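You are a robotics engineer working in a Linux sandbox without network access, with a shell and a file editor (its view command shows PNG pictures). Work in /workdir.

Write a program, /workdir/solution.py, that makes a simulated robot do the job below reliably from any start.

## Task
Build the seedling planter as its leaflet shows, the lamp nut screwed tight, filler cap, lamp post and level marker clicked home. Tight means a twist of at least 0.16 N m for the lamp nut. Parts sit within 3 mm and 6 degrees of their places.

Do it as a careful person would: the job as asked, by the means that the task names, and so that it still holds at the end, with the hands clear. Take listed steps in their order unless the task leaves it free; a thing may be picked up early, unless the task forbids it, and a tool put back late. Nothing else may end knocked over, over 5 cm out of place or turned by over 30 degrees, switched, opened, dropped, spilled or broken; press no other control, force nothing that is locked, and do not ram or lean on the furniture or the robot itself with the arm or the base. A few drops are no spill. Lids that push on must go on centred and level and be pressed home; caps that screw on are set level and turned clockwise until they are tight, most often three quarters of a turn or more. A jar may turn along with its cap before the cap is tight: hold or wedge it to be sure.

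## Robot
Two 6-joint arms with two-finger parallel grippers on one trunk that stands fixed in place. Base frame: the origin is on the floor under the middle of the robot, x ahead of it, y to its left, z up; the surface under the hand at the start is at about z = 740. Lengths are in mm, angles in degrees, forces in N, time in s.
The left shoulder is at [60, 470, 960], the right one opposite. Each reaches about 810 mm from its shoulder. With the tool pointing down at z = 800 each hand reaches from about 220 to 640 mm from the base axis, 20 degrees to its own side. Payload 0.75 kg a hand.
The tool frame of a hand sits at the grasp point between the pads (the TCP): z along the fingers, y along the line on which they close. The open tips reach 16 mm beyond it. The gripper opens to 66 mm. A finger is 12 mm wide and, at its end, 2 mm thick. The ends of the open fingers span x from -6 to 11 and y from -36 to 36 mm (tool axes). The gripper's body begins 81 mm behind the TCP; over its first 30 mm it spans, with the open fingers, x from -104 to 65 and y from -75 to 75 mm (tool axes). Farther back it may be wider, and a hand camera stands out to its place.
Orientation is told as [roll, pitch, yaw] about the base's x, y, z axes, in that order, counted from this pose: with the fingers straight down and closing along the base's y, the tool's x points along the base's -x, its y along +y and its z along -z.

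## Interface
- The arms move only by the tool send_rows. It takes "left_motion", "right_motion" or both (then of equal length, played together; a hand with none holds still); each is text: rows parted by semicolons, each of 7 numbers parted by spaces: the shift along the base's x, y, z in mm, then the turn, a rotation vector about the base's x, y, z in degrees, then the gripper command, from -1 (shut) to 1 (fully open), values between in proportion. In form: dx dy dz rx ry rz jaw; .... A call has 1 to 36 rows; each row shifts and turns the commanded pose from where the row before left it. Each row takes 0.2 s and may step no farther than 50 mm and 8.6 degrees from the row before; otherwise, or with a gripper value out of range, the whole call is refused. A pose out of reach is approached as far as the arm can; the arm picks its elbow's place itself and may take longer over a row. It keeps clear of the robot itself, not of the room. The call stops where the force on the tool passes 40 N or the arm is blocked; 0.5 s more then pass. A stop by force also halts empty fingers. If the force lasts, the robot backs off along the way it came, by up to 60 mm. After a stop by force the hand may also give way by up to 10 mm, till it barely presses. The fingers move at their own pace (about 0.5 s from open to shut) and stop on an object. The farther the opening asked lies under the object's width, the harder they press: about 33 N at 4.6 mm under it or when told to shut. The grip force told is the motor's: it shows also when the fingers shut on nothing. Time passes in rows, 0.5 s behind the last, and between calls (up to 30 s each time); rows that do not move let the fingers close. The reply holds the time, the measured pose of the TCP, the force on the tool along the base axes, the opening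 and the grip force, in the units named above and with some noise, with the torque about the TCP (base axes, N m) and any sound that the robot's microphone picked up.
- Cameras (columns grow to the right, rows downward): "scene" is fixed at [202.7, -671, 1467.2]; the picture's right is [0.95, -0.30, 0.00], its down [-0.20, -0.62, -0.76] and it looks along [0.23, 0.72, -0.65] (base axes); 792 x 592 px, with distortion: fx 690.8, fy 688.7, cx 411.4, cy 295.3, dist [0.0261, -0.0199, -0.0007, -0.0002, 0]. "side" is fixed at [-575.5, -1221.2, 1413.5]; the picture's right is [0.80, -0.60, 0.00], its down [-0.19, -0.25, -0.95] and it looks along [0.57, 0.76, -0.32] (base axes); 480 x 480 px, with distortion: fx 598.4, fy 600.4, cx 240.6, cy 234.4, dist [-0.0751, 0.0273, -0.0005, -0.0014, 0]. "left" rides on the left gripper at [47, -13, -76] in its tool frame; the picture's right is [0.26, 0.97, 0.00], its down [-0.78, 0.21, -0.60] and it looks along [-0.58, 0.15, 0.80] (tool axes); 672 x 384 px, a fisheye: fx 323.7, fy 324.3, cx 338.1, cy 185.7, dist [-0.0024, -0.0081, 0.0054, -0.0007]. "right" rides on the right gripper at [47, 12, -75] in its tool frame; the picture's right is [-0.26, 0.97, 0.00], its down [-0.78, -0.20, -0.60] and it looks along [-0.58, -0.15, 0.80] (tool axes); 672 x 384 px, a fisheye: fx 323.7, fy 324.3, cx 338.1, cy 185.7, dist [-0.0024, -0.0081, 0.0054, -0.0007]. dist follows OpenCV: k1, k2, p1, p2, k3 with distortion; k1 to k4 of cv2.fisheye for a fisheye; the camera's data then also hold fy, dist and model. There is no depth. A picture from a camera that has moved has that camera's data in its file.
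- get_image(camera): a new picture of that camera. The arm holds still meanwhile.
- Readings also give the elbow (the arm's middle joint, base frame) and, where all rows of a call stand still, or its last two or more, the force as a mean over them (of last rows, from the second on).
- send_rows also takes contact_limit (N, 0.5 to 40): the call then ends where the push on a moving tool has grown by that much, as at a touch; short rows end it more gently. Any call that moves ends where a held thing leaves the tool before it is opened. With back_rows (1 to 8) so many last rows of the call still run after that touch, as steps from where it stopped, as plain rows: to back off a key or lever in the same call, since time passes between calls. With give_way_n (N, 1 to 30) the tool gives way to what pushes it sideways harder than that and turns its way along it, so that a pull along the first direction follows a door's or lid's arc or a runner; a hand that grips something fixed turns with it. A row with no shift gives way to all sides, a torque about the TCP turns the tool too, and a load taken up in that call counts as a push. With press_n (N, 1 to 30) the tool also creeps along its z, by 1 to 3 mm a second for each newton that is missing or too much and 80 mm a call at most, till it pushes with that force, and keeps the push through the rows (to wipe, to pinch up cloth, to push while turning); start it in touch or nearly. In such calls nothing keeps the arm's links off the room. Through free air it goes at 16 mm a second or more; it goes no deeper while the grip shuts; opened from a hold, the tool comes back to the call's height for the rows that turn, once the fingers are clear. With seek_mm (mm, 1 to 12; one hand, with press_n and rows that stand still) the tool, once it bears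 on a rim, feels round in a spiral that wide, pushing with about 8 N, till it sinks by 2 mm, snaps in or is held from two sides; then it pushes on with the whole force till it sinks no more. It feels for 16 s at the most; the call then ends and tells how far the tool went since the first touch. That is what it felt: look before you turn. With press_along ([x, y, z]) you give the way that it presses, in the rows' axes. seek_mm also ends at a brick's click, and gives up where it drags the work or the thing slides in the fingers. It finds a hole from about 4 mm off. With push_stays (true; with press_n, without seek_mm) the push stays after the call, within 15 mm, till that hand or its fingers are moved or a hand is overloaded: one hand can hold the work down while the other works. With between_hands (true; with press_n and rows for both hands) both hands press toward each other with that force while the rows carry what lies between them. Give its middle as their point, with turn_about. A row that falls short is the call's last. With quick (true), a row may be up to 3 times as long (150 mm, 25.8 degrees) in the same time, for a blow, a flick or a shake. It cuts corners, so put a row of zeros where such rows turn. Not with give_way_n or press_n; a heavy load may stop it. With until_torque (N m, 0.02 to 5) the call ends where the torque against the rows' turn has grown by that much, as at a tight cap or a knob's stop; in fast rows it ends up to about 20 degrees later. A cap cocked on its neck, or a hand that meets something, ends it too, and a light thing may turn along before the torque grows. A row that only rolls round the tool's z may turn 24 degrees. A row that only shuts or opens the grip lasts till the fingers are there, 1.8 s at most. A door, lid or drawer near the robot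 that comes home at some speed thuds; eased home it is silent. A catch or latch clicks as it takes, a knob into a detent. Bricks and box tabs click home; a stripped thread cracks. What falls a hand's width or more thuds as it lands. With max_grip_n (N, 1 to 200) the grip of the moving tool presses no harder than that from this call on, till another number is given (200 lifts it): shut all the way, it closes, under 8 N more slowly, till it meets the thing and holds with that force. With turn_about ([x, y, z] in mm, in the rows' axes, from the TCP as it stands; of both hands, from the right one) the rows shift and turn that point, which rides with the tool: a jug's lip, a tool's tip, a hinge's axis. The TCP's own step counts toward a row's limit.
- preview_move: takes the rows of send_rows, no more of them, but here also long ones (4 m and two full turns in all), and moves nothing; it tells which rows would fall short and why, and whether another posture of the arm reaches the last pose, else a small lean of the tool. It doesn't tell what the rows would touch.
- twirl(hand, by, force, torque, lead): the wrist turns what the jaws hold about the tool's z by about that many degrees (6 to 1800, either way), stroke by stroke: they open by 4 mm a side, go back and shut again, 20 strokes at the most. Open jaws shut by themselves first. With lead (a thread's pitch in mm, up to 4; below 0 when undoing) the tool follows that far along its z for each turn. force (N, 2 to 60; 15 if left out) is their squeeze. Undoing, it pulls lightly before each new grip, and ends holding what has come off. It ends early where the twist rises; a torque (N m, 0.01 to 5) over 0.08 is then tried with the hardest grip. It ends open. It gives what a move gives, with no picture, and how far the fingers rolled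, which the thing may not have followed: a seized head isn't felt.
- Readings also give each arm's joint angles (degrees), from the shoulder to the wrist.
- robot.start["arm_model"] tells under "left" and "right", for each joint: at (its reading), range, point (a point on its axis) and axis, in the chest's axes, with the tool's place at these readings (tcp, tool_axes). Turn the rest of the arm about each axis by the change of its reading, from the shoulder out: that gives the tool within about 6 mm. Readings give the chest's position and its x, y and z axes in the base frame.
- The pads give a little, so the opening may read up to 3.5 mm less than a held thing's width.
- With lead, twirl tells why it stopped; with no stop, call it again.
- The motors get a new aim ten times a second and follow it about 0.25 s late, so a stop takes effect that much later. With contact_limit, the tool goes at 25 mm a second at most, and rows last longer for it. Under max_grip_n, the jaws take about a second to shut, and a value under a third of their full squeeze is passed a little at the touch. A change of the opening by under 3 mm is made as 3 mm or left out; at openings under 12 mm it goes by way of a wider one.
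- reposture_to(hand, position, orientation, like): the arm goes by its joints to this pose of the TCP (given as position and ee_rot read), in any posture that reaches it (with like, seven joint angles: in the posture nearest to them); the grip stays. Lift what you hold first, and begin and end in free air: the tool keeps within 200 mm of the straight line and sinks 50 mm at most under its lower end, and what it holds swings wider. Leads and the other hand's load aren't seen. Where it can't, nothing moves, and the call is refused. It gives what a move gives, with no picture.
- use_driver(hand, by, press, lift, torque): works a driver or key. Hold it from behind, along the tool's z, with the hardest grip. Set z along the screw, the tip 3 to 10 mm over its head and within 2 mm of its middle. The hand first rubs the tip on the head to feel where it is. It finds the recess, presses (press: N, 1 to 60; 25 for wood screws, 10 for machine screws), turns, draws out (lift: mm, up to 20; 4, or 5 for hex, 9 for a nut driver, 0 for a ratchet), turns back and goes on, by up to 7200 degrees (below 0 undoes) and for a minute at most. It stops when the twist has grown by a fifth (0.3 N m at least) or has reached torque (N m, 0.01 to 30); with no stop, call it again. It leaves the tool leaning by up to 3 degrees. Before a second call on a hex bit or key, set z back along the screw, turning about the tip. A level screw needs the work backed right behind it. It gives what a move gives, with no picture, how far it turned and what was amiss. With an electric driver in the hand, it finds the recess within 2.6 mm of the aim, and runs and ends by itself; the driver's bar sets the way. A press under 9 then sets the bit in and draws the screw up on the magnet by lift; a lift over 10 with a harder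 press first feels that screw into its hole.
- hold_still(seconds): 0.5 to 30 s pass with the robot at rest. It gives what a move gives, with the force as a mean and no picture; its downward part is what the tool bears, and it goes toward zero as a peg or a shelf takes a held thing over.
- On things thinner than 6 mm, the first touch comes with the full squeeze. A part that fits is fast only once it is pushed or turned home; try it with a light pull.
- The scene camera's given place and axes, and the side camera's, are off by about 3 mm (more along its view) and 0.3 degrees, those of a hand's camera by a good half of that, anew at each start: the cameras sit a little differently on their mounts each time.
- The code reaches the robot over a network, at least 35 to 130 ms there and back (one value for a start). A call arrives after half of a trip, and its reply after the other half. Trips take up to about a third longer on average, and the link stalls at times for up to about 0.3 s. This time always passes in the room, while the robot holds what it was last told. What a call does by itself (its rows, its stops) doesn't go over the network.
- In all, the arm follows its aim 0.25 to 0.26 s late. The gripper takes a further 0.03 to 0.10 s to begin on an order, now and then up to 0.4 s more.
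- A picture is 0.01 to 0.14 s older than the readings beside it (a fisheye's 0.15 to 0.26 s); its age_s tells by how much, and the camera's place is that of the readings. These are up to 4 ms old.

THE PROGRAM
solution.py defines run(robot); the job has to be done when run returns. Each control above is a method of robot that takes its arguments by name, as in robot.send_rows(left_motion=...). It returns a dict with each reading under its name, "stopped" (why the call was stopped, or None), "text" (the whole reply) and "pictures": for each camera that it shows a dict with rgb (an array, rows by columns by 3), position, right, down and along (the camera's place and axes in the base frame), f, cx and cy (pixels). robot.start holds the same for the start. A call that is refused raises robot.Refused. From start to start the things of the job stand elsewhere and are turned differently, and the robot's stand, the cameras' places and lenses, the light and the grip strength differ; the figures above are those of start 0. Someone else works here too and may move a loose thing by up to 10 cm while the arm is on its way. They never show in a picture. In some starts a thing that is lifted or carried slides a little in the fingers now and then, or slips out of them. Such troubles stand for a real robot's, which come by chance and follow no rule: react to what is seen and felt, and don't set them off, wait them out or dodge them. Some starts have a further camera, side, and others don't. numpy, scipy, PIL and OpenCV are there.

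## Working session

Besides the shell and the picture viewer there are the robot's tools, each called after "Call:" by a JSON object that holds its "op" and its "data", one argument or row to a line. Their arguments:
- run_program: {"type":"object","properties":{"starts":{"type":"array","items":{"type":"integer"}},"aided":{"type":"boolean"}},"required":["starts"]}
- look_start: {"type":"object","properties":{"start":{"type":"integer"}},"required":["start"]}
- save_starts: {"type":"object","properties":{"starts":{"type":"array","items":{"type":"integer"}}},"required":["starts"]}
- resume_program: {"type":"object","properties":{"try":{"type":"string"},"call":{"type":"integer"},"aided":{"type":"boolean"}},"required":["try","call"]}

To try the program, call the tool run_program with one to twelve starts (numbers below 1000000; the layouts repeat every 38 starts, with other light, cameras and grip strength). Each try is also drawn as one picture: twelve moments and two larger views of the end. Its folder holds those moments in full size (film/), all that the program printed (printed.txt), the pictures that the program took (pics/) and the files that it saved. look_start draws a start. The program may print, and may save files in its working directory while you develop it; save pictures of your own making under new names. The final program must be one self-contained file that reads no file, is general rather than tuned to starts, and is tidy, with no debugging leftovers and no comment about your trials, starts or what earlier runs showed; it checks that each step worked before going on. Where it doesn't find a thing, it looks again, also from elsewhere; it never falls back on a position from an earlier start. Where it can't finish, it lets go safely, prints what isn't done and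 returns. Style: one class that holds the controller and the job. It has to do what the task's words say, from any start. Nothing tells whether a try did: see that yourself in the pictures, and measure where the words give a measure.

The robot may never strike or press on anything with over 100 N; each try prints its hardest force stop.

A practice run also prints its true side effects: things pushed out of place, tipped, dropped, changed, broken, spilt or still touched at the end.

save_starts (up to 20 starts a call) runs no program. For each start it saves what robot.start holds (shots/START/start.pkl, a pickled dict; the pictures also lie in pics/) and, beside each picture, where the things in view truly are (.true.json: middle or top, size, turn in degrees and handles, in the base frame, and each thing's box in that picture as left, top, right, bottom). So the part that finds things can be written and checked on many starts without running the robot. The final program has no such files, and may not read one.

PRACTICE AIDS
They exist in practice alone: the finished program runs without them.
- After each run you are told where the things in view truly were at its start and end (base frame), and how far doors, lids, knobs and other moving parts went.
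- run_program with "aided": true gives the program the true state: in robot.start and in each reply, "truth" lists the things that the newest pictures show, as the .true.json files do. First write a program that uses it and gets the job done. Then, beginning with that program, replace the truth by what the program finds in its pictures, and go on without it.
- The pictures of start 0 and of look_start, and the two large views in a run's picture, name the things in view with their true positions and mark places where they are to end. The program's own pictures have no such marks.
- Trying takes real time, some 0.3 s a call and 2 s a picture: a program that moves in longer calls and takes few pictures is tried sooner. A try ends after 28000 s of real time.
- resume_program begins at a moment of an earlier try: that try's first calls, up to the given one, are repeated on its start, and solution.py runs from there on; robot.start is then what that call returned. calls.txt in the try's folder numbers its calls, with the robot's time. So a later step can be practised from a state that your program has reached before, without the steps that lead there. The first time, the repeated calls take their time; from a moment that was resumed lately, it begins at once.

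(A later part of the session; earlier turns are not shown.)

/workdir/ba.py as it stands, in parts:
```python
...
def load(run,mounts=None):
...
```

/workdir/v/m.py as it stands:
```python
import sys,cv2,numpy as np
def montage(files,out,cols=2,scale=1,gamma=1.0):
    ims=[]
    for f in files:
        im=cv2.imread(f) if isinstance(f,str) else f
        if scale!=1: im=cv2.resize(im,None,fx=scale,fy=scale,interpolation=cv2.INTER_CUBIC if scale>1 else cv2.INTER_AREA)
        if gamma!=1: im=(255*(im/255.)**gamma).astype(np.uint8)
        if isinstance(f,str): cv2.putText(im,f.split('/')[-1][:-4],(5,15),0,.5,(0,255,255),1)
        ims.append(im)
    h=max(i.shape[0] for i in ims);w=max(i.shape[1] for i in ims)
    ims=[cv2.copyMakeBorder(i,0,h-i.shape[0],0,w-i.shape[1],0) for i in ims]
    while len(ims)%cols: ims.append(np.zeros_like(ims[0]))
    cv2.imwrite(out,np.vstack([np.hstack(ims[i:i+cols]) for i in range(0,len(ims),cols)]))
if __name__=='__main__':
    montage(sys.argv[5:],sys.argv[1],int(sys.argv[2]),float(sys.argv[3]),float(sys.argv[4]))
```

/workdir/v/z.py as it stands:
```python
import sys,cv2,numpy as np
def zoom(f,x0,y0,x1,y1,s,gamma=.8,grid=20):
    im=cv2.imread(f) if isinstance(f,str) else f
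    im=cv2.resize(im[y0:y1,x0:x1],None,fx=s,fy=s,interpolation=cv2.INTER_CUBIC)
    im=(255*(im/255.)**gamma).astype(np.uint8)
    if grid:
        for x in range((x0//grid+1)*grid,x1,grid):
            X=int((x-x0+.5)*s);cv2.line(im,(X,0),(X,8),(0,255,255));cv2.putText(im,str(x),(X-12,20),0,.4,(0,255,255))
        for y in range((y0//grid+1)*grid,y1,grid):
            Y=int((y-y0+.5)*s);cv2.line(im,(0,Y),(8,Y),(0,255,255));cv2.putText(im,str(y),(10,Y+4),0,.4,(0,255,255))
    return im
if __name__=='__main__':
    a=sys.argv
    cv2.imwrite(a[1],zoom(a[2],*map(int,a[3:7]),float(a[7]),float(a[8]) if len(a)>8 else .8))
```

View /workdir/v/a.png

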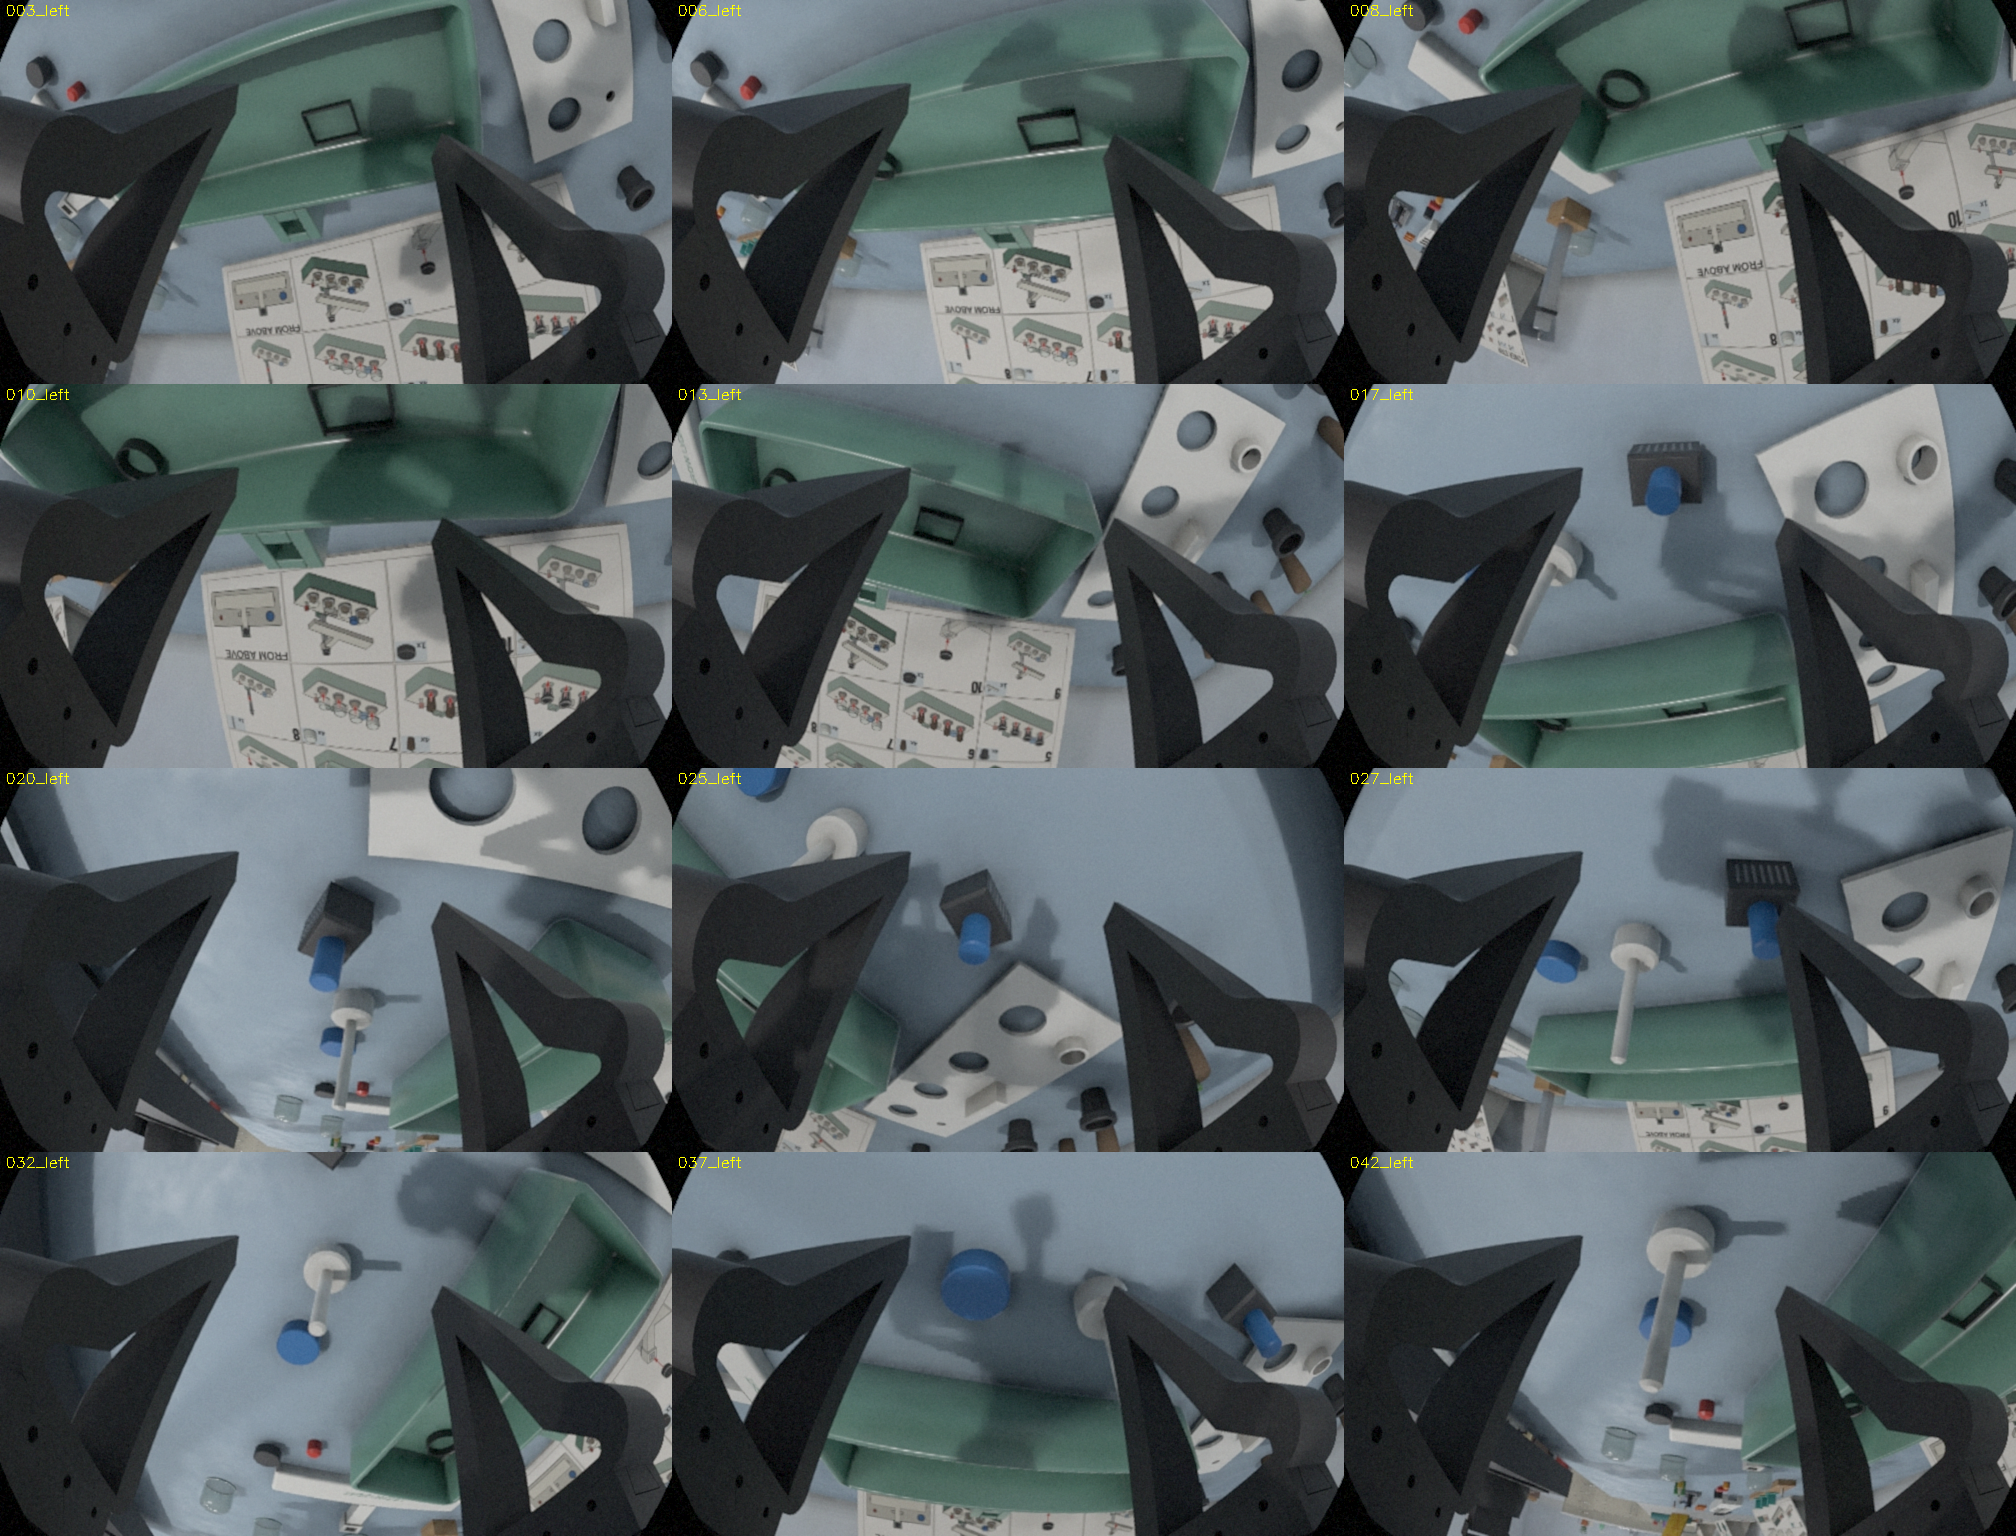

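View /workdir/start0/pics/000_scene.png

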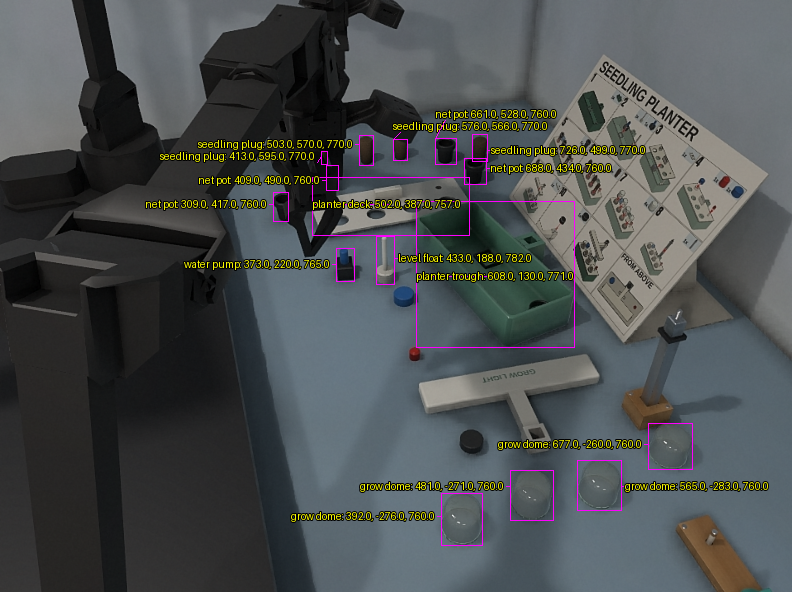

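```bash
cd /workdir && cat runs/006_start1/printed.txt | head -50 && P=runs/006_start1/pics && python v/m.py v/a.png 3 1 .7 $P/056_right.png $P/058_right.png $P/060_right.png $P/065_right.png $P/070_right.png $P/072_right.png $P/074_right.png $P/079_right.png $P/082_right.png $P/086_right.png $P/091_right.png $P/096_right.png &&  python v/m.py v/b.png 3 1 .7 $P/100_right.png $P/105_right.png $P/110_right.png $P/115_right.png $P/119_right.png $P/124_right.png $P/129_right.png $P/131_right.png $P/133_right.png $P/135_right.png $P/047_left.png $P/052_left.png
```

```text
0 left (570, 80, 760) -40 10 [527. 116. 893.]
1 left (570, 36, 760) -40 25 [503.  93. 874.]
2 left (600, -60, 750) -50 25 [530.  24. 885.]
3 left (650, 30, 800) -35 30 [580.  79. 872.]
skip (570, 100, 760) -90 0 [570.         131.66463296 900.12930278]
4 left (540, 100, 760) 0 15 [456. 100. 912.]
5 left (397, 163, 760) -40 0 [394. 166. 825.]
6 left (397, 163, 760) -100 15 [407. 217. 819.]
7 left (397, 163, 760) 30 0 [353. 138. 823.]
8 left (413, 79, 770) -40 20 [341. 139. 829.]
9 left (413, 79, 770) -90 0 [413. 112. 866.]
10 left (405, 10, 750) -10 10 [362.  18. 806.]
11 left (405, 10, 750) -100 20 [421. 102. 809.]
12 left (548, 278, 750) -30 35 [432. 345. 793.]
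13 left (548, 278, 750) 30 25 [432. 211. 798.]
14 right (570, -60, 760) 40 15 [ 519. -103.  887.]
15 right (570, 0, 760) 45 25 [493. -77. 895.]
16 right (640, 20, 800) 45 30 [557. -63. 895.]
17 right (430, -100, 750) 40 0 [ 427. -103.  815.]
18 right (400, -150, 750) 0 20 [ 347. -150.  781.]
19 right (380, -150, 750) 60 0 [ 378. -154.  815.]
20 right (430, -100, 750) 80 20 [ 419. -160.  786.]
21 right (540, -170, 750) 0 0 [ 508. -170.  890.]
22 right (540, -170, 750) 80 0 [ 535. -201.  890.]
23 right (540, -200, 750) 80 25 [ 518. -323.  816.]
24 right (550, -260, 750) 30 0 [ 557. -256.  819.]
25 right (550, -260, 750) 0 20 [ 489. -260.  786.]
26 right (550, -230, 750) -60 0 [ 524. -184.  847.]
27 right (416, -371, 760) 0 0 [ 424. -371.  829.]
28 right (416, -371, 760) 0 15 [ 366. -371.  795.]
29 right (567, -377, 760) 10 35 [ 500. -389.  779.]
30 right (338, -269, 760) 60 0 [ 332. -280.  811.]
31 right (690, -290, 830) 15 35 [ 588. -317.  863.]
32 right (690, -290, 900) 15 35 [ 615. -310.  923.]
33 right (690, -290, 860) 45 25 [ 608. -372.  921.]
34 right (690, -290, 860) -10 25 [ 576. -270.  921.]
35 right (690, -290, 900) 15 15 [ 631. -306. 1019.]
```

View /workdir/v/a.png

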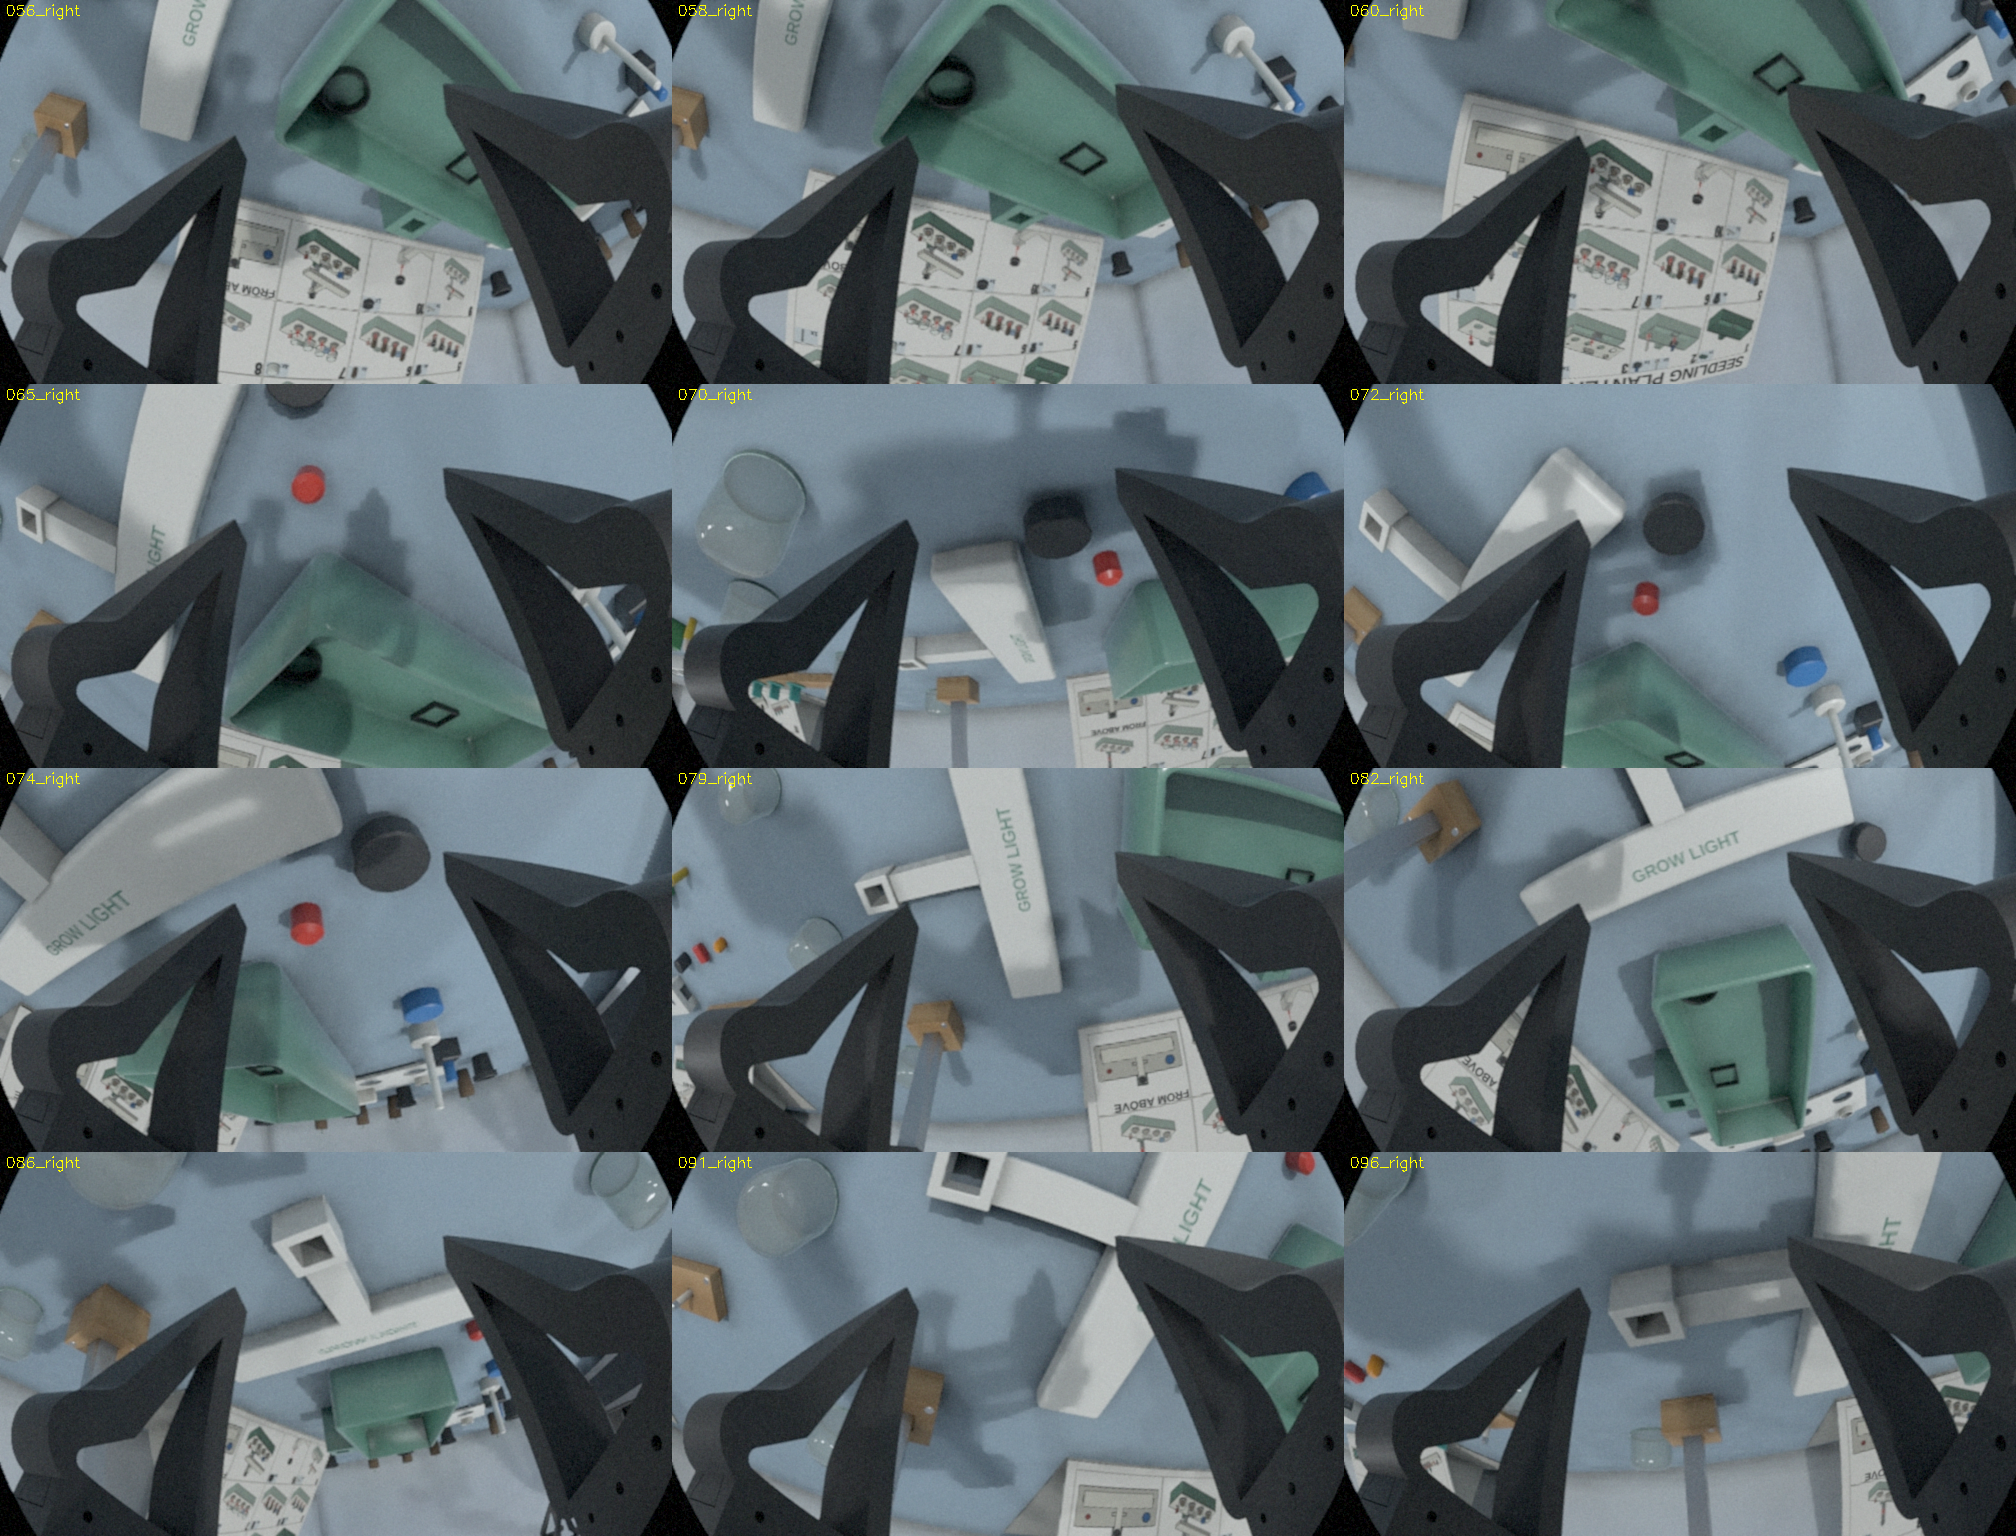

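View /workdir/v/b.png

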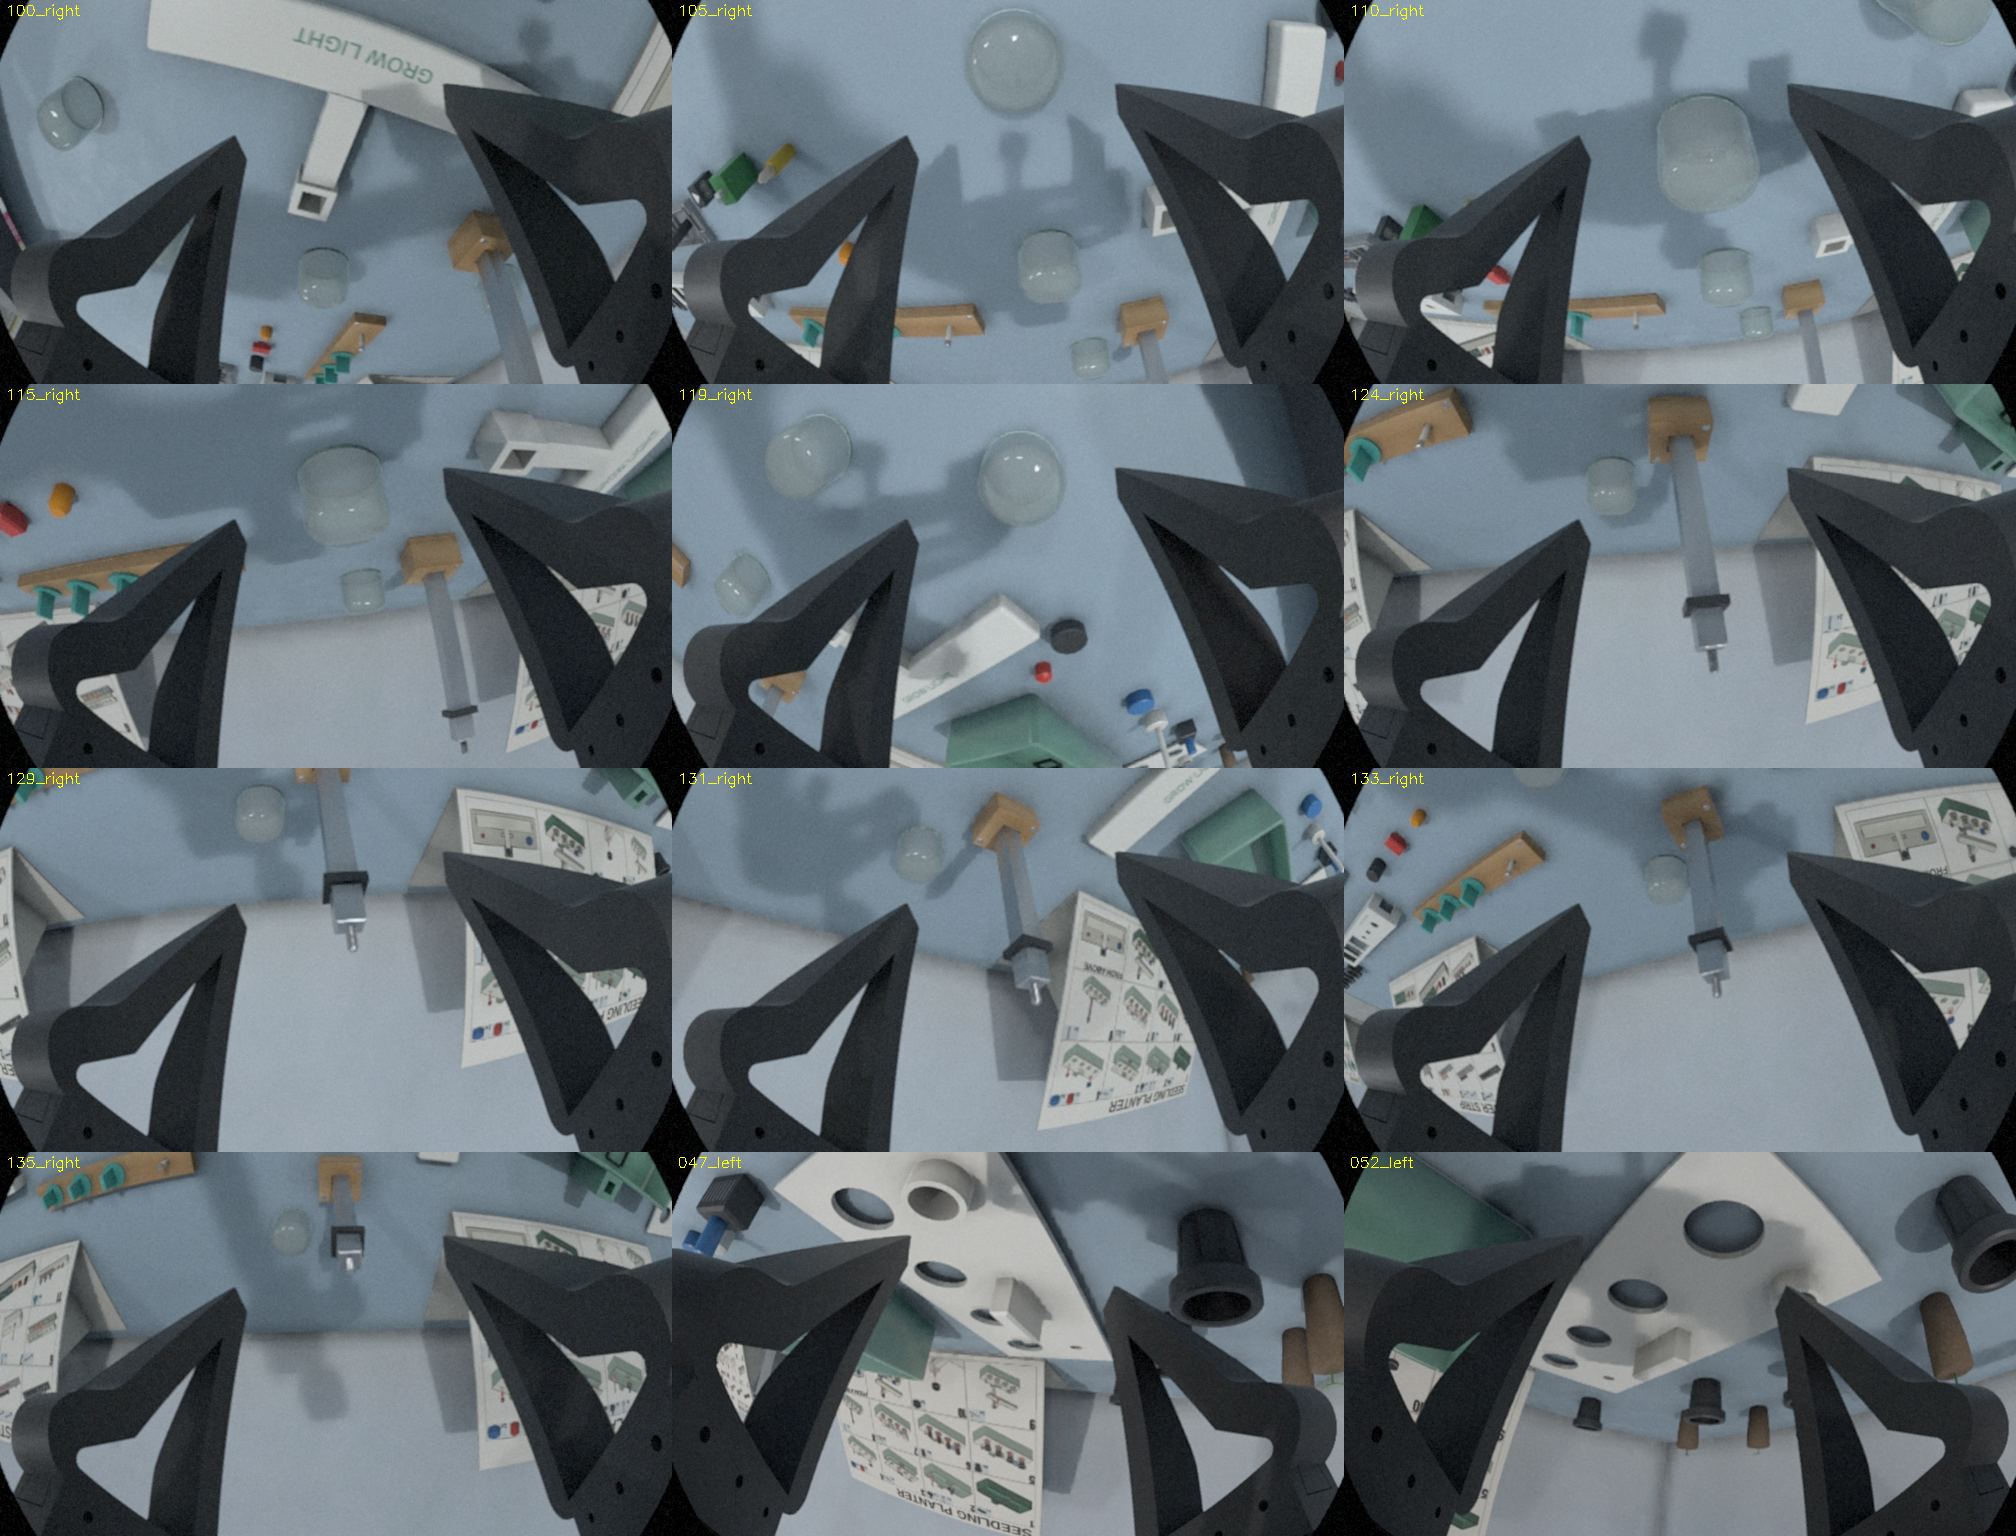

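```bash
cd /workdir && cat > v/t.py <<'E'
import sys;sys.path.insert(0,'v')
from z import zoom;from m import montage
P='runs/006_start1/pics/'
ims=[zoom(P+'010_left.png',210,120,350,220,4,.6),zoom(P+'060_right.png',310,70,450,170,4,.6),zoom(P+'086_right.png',250,30,390,130,4,.7),
zoom(P+'096_right.png',250,100,390,200,4,.7),zoom(P+'129_right.png',280,90,420,190,4,.7),zoom(P+'124_right.png',270,0,410,100,4,.7),
zoom(P+'124_right.png',295,195,435,295,4,.7),zoom(P+'131_right.png',285,150,425,250,4,.7),zoom(P+'115_right.png',270,55,410,165,4,.7),
zoom(P+'070_right.png',10,60,150,200,3,.7),zoom(P+'074_right.png',280,35,440,185,3,.6),zoom(P+'006_left.png',310,80,450,180,4,.6)]
montage(ims,'v/a.png',3)
E
python v/t.py
```

```text
(no output)
```

View /workdir/v/a.png

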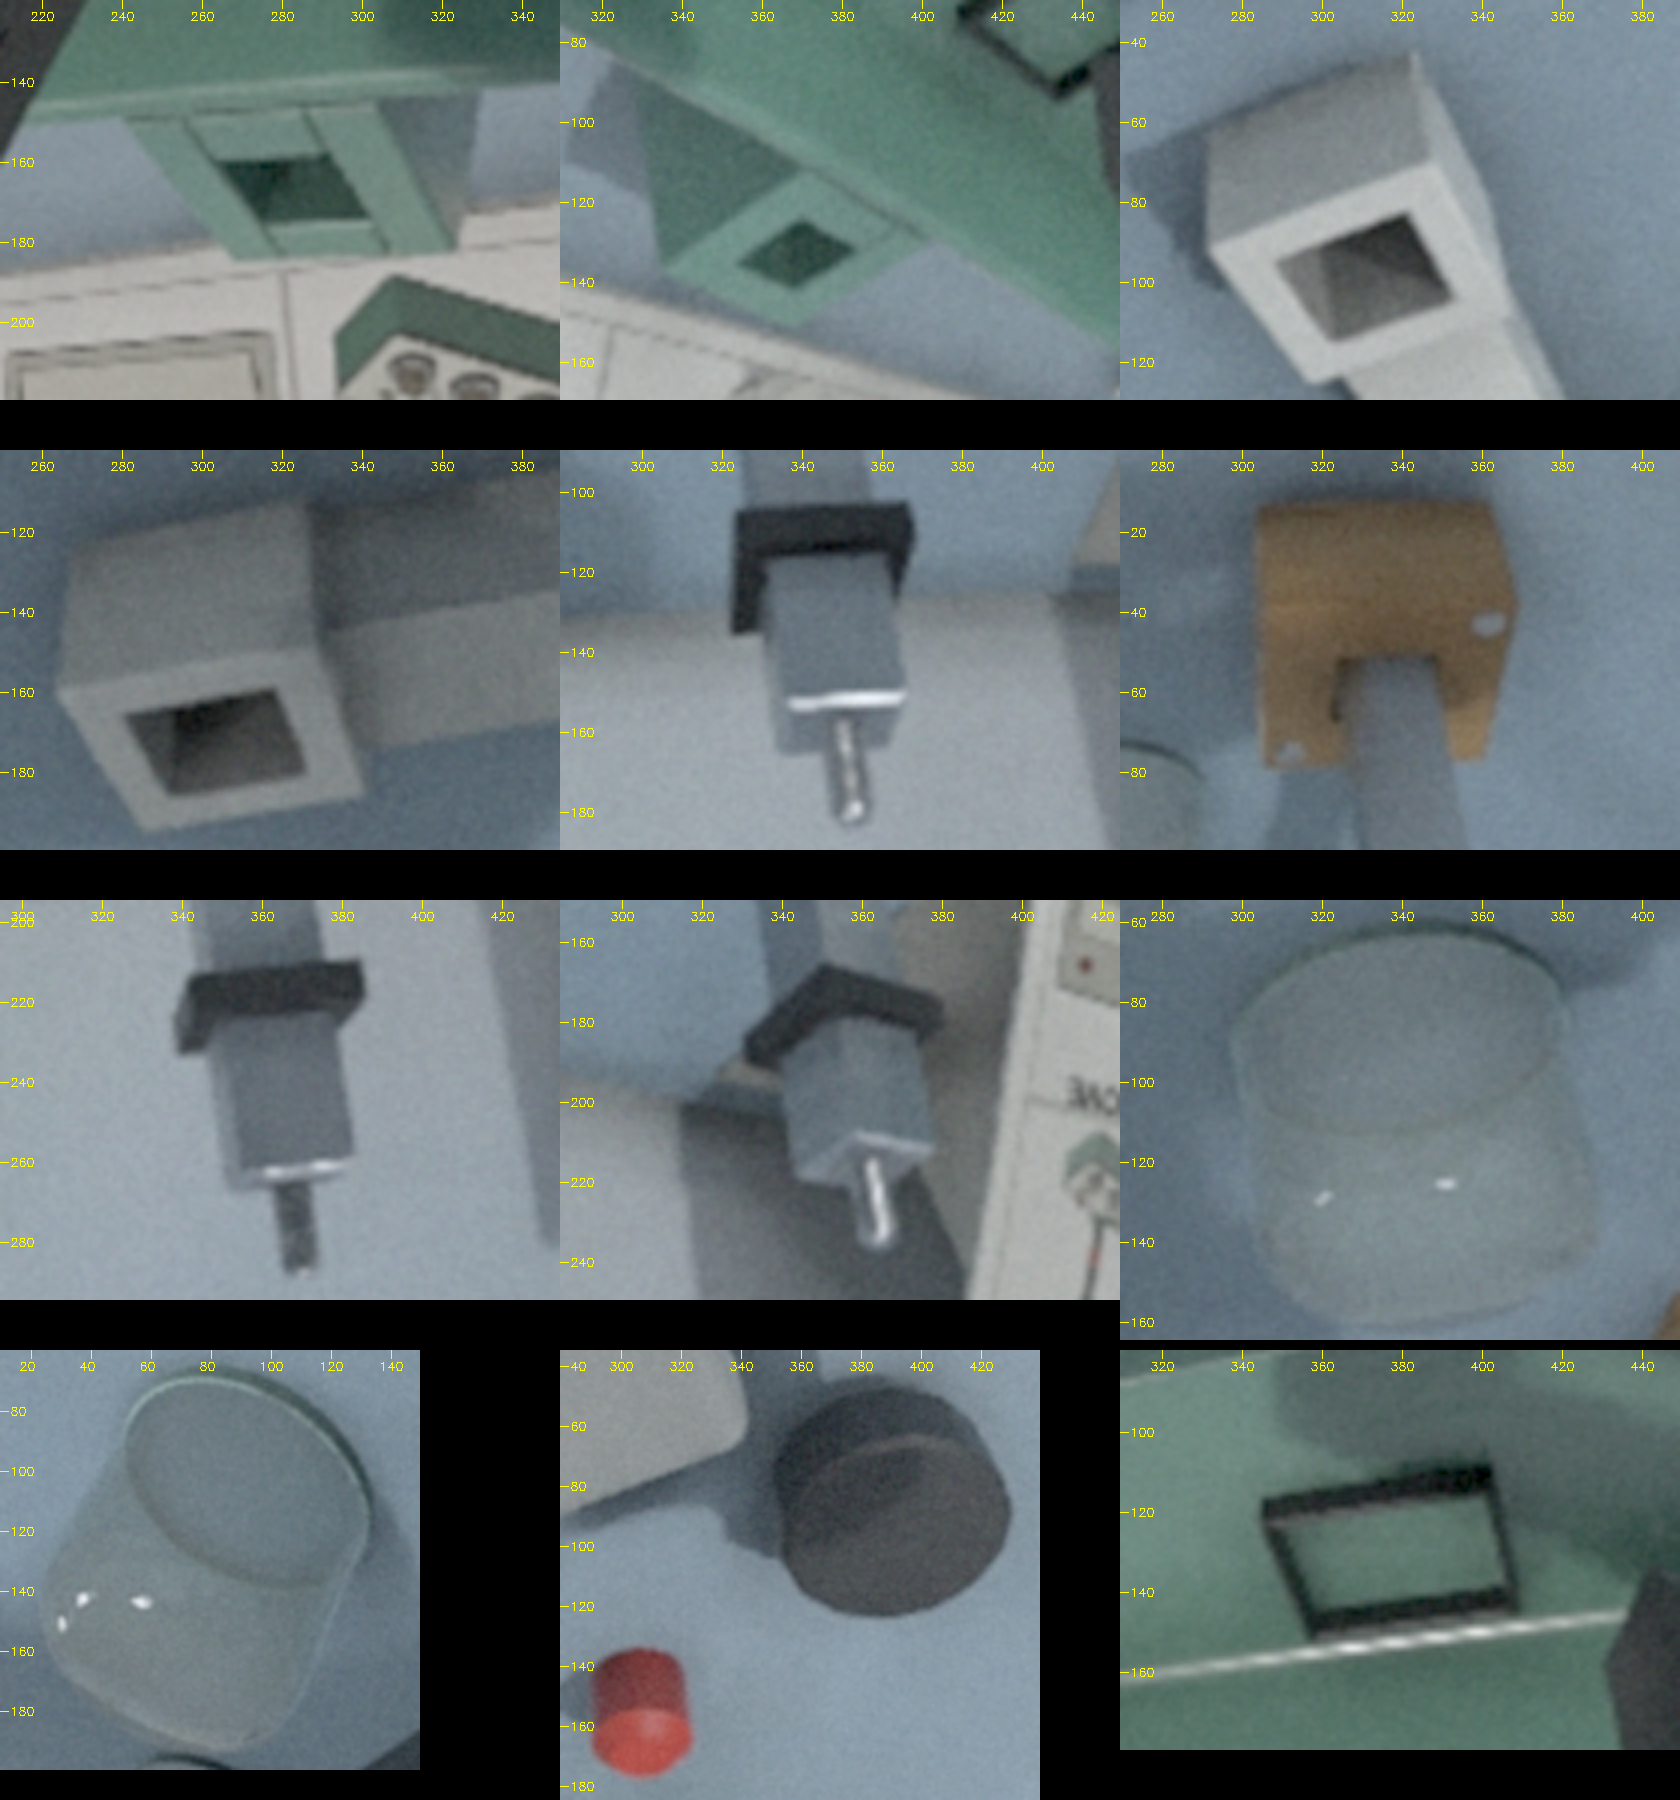

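```bash
cd /workdir && cat v/k6.py; cat v/b1.py; cat shots/1/pics/000_scene.true.json | head -c 1500; ls shots/1 shots/1/pics; python - <<'E'
import pickle
s=pickle.load(open('/workdir/shots/1/start.pkl','rb'))
print(s['arm_model']['left']);print(s['arm_model']['right'])
E
```

```text
import sys;sys.path.insert(0,'/workdir')
from ba import *
from scipy.optimize import least_squares
log=pickle.load(open('runs/005_start1/log.pkl','rb'))
D,things,cams=pickle.load(open('v/b2.pkl','rb'))
A=kin.Arm(log[0]['r']['arm_model']['left'])
cams=cams[:18:4]+cams[23:]
Q=np.array([A.ik((c[1]@inverse(MOUNT))[:3,3],(c[1]@inverse(MOUNT))[:3,:3],np.array(c[5]['left_joint angles'])[kin.J])[0] for c in cams])
DQ=np.vstack([np.zeros(6),np.diff(Q,axis=0)])
print(np.array([np.sqrt(np.diag(c[2]))*[1,1,1,57,57,57] for c in cams]).mean(0))

def run(terms,show=False):
    sizes=dict(off=6,world=3,wz=1,back=6,mount=6,gain=6,tilts=12)
    def res(z,raw=False):
        v={};i=0
        for k in sizes:
            v[k]=z[i:i+sizes[k]] if k in terms else np.zeros(sizes[k]);i+=sizes[k]*(k in terms)
        out=[];rw=[]
        for q,dq,c in zip(Q,DQ,cams):
            qt=q+v['off']+v['back']*np.tanh(dq)+v['gain']*np.radians(q-Q.mean(0))
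            p,R,P,Ax=A.fk(qt,True);T=frame(p,R)
            if 'tilts' in terms:
                for j in range(5,-1,-1):
                    u=unit(np.cross(Ax[j],Ax[j+1] if j in(0,2,3,4) else P[2]-P[1] if j==1 else R[:,0]));w=np.cross(Ax[j],u)
                    T=frame(P[j])@frame(R=turn(np.radians(u*v['tilts'][2*j]+w*v['tilts'][2*j+1])))@frame(-P[j])@T
            W=frame((548,278,740))@nudge([*v['world'][:2],v['wz'][0],0,0,np.radians(v['world'][2])])@frame((-548,-278,-740))
            Tc=W@T@c[4]@nudge(np.r_[v['mount'][:3],np.radians(v['mount'][3:])])
            E=inverse(c[0])@Tc;e=np.r_[E[:3,3],rotvec(E[:3,:3])]
            Lc=np.linalg.cholesky(np.linalg.inv(4*c[2]+np.diag([.1,.1,.1,.0005,.0005,.0005])**2));out.append(Lc.T@e)
            T1=c[0]@inverse(c[4]);T2=Tc@inverse(c[4]);rw.append(np.r_[T1[:3,3]-T2[:3,3],np.degrees(rotvec(T1[:3,:3]@T2[:3,:3].T))])
        return (np.array(rw),v) if raw else np.r_[np.concatenate(out),z/5]
    r=least_squares(res,np.zeros(sum(sizes[k] for k in terms)),loss='soft_l1');e,v=res(r.x,True)
    print(terms,'cost %.0f'%r.cost,'rms tcp mm',e[:,:3].std(0),'deg',(e[:,3:].std(0)));print('    ',{k:v[k] for k in terms})
    if show:
        for q,dq,a in zip(Q,DQ,e): print(q.round(),np.sign(dq).astype(int),a)
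for t in(['off','world','wz'],['off','world','wz','back'],['off','world','wz','mount'],['off','world','wz','mount','tilts']): run(t)

D,things,cams=pickle.load(open('v/b2.pkl','rb'))
for c in cams[:24]:
    t=c[1]@inverse(MOUNT);tr=c[0]@inverse(c[4]);r=c[5]
    pj=A.fk(np.array(r['left_joint angles'])[kin.J])[0]
    print(tr[:3,3]-t[:3,3],tr[:3,3]-r['left_position'],tr[:3,3]-pj,np.degrees(rotvec(t[:3,:3]@kin.eul(r['left_ee_rot']).T)),r['chest position'],r['chest axes'][0])
import sys;sys.path.insert(0,'/workdir')
from ba import *
from models import *
X=np.load('v/mounts.npy')
log,pics=load('runs/005_start1',{'left':X[2],'right':X[3]})
FL=[30,30,1e-4,1e-6,1e-6,.2];RD=[30,30,1e-4,1e-6,1e-6,1e-6]
things=[Bag(kind='deck',T=upright(548,278,740,5),sig=[1e-3,1e-3,1e-4,1e-6,1e-6,1e-5])]+[Bag(kind='pot',T=upright(*p),sig=RD) for p in[(342,301),(489,405),(596,399),(777,364)]]+[Bag(kind='plug',T=upright(*p),sig=RD) for p in[(372,385),(528,489),(607,509),(694,472)]]
M=build(D)
for p in pics: p.cam=coarse(p,p.told,[(M[t.kind],t.T) for t in things])
bundle(pics,D,build,things,{},(5,3,3))
bundle(pics,D,build,things,{k:3 for k in 'dz0 dz1 hx1 hx2 hy hr sx sy sr nx ny nr ni nz fx fy0 fy1 fz dw pr0 pr1 pz1 pr2 pi gr0 gr1 gz'.split()},(4,3,3,2,2,1.5,1.5))
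print([t.T[:2,3] for t in things],[int(p.n) for p in pics])
M=build(D)
cv2.imwrite('v/a.jpg',np.vstack([draw(pics[i],pics[i].cam,[(M[t.kind],t.T) for t in things]) for i in(0,27)]))
pickle.dump((D,things,[(p.cam,p.told,p.cov,p.n,p.mount,p.r) for p in pics]),open('v/b1.pkl','wb'))
{"time_s": 0.0, "things": [{"name": "planter trough", "centre": [574.0, 36.0, 771.0], "size": [290.0, 156.0, 62.0], "yaw": -99.0, "tilt": 0, "foot_top_z": [740.0, 802.0], "box": [411, 177, 541, 336]}, {"name": "water pump", "centre": [397.0, 163.0, 765.0], "size": [34.0, 26.0, 50.0], "yaw": -114.0, "tilt": 0, "foot_top_z": [740.0, 790.0], "box": [392, 178, 415, 209]}, {"name": "level float", "centre": [413.0, 79.0, 782.0], "size": [30.0, 30.0, 85.0], "yaw": -77.0, "tilt": 0, "foot_top_z": [740.0, 825.0], "box": [392, 195, 409, 239]}, {"name": "planter deck", "centre": [548.0, 278.0, 757.0], "size": [290.0, 118.0, 34.0], "yaw": 5.0, "tilt": 0, "foot_top_z": [740.0, 774.0], "box": [416, 145, 575, 202]}, {"name": "net pot", "centre": [342.0, 301.0, 760.0], "size": [41.0, 41.0, 41.0], "yaw": -106.0, "tilt": 0, "foot_top_z": [740.0, 781.0], "box": [383, 129, 404, 156]}, {"name": "seedling plug", "centre": [372.0, 385.0, 770.0], "size": [29.0, 29.0, 61.0], "yaw": -111.0, "tilt": 0, "foot_top_z": [740.0, 801.0], "box": [412, 102, 427, 133]}, {"name": "grow dome", "centre": [338.0, -269.0, 760.0], "size": [47.0, 47.0, 41.0], "yaw": -130.0, "tilt": 0, "foot_top_z": [740.0, 781.0], "box": [266, 361, 303, 402]}, {"name": "net pot", "centre": [489.0, 405.0, 760.0], "size": [41.0, 41.0, 41.0], "yaw": -110.0, "tilt": 0, "foot_top_z": [740.0, 781.0], "box": [468, 110, 489, 136]}, {"name": "seedling plug", "centre": [528.0, 489.0, 770.0], "size": [29.0, 29.0, 61.0], "yaw": -38.0, "tilt": 0, shots/1:
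pics
start.pkl

shots/1/pics:
000_left.json
000_left.png
000_left.true.json
000_right.json
000_right.png
000_right.true.json
000_scene.json
000_scene.png
000_scene.true.json
000_side.json
000_side.png
000_side.true.json
{'at': [40.7, 7.87, 0.0, 80.03, 0.11, 92.73, 40.56], 'range': [[-175.0, 175.0], [-104.0, 70.0], [0.0, 0.0], [2.0, 178.0], [-175.0, 175.0], [-105.0, 126.0], [-175.0, 175.0]], 'point': [[60.0, 470.0, -48.0], [60.0, 470.0, 0.0], [60.0, 470.0, 0.0], [135.9, 404.7, 289.0], [287.4, 274.4, 296.3], [363.2, 209.3, 300.0], [362.2, 209.9, 195.2]], 'axis': [[0.0, 0.0, -1.0], [0.6521, 0.7582, 0.0], [0.0, 0.0, 0.0], [0.6521, 0.7582, 0.0], [-0.7577, 0.6516, -0.0365], [0.6521, 0.7581, -0.0019], [0.0097, -0.0058, 0.9999]], 'slides': [False, False, False, False, False, False, False], 'tcp': [361.3, 210.4, 100.2], 'tool_axes': [[-1.0, 0.0016, 0.009], [0.0017, 1.0, 0.0058], [-0.0089, 0.0058, -0.9999]]}
{'at': [52.7, 20.72, 0.0, 64.65, 0.02, 95.43, 52.64], 'range': [[-175.0, 175.0], [-104.0, 70.0], [0.0, 0.0], [2.0, 178.0], [-175.0, 175.0], [-105.0, 126.0], [-175.0, 175.0]], 'point': [[60.0, -470.0, -48.1], [60.0, -470.0, 0.0], [60.0, -470.0, 0.0], [158.1, -341.3, 259.5], [278.9, -182.7, 275.7], [339.3, -103.4, 283.7], [338.4, -104.5, 179.0]], 'axis': [[0.0, 0.0, 1.0], [-0.7954, 0.606, 0.0], [0.0, 0.0, 0.0], [-0.7954, 0.606, 0.0], [0.6041, 0.7928, 0.0807], [-0.7955, 0.606, 0.0004], [-0.0088, -0.0109, -0.9999]], 'slides': [False, False, False, False, False, False, False], 'tcp': [337.6, -105.6, 84.0], 'tool_axes': [[-1.0, -0.0002, 0.008], [-0.0003, 0.9999, -0.0109], [-0.008, -0.0109, -0.9999]]}
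```

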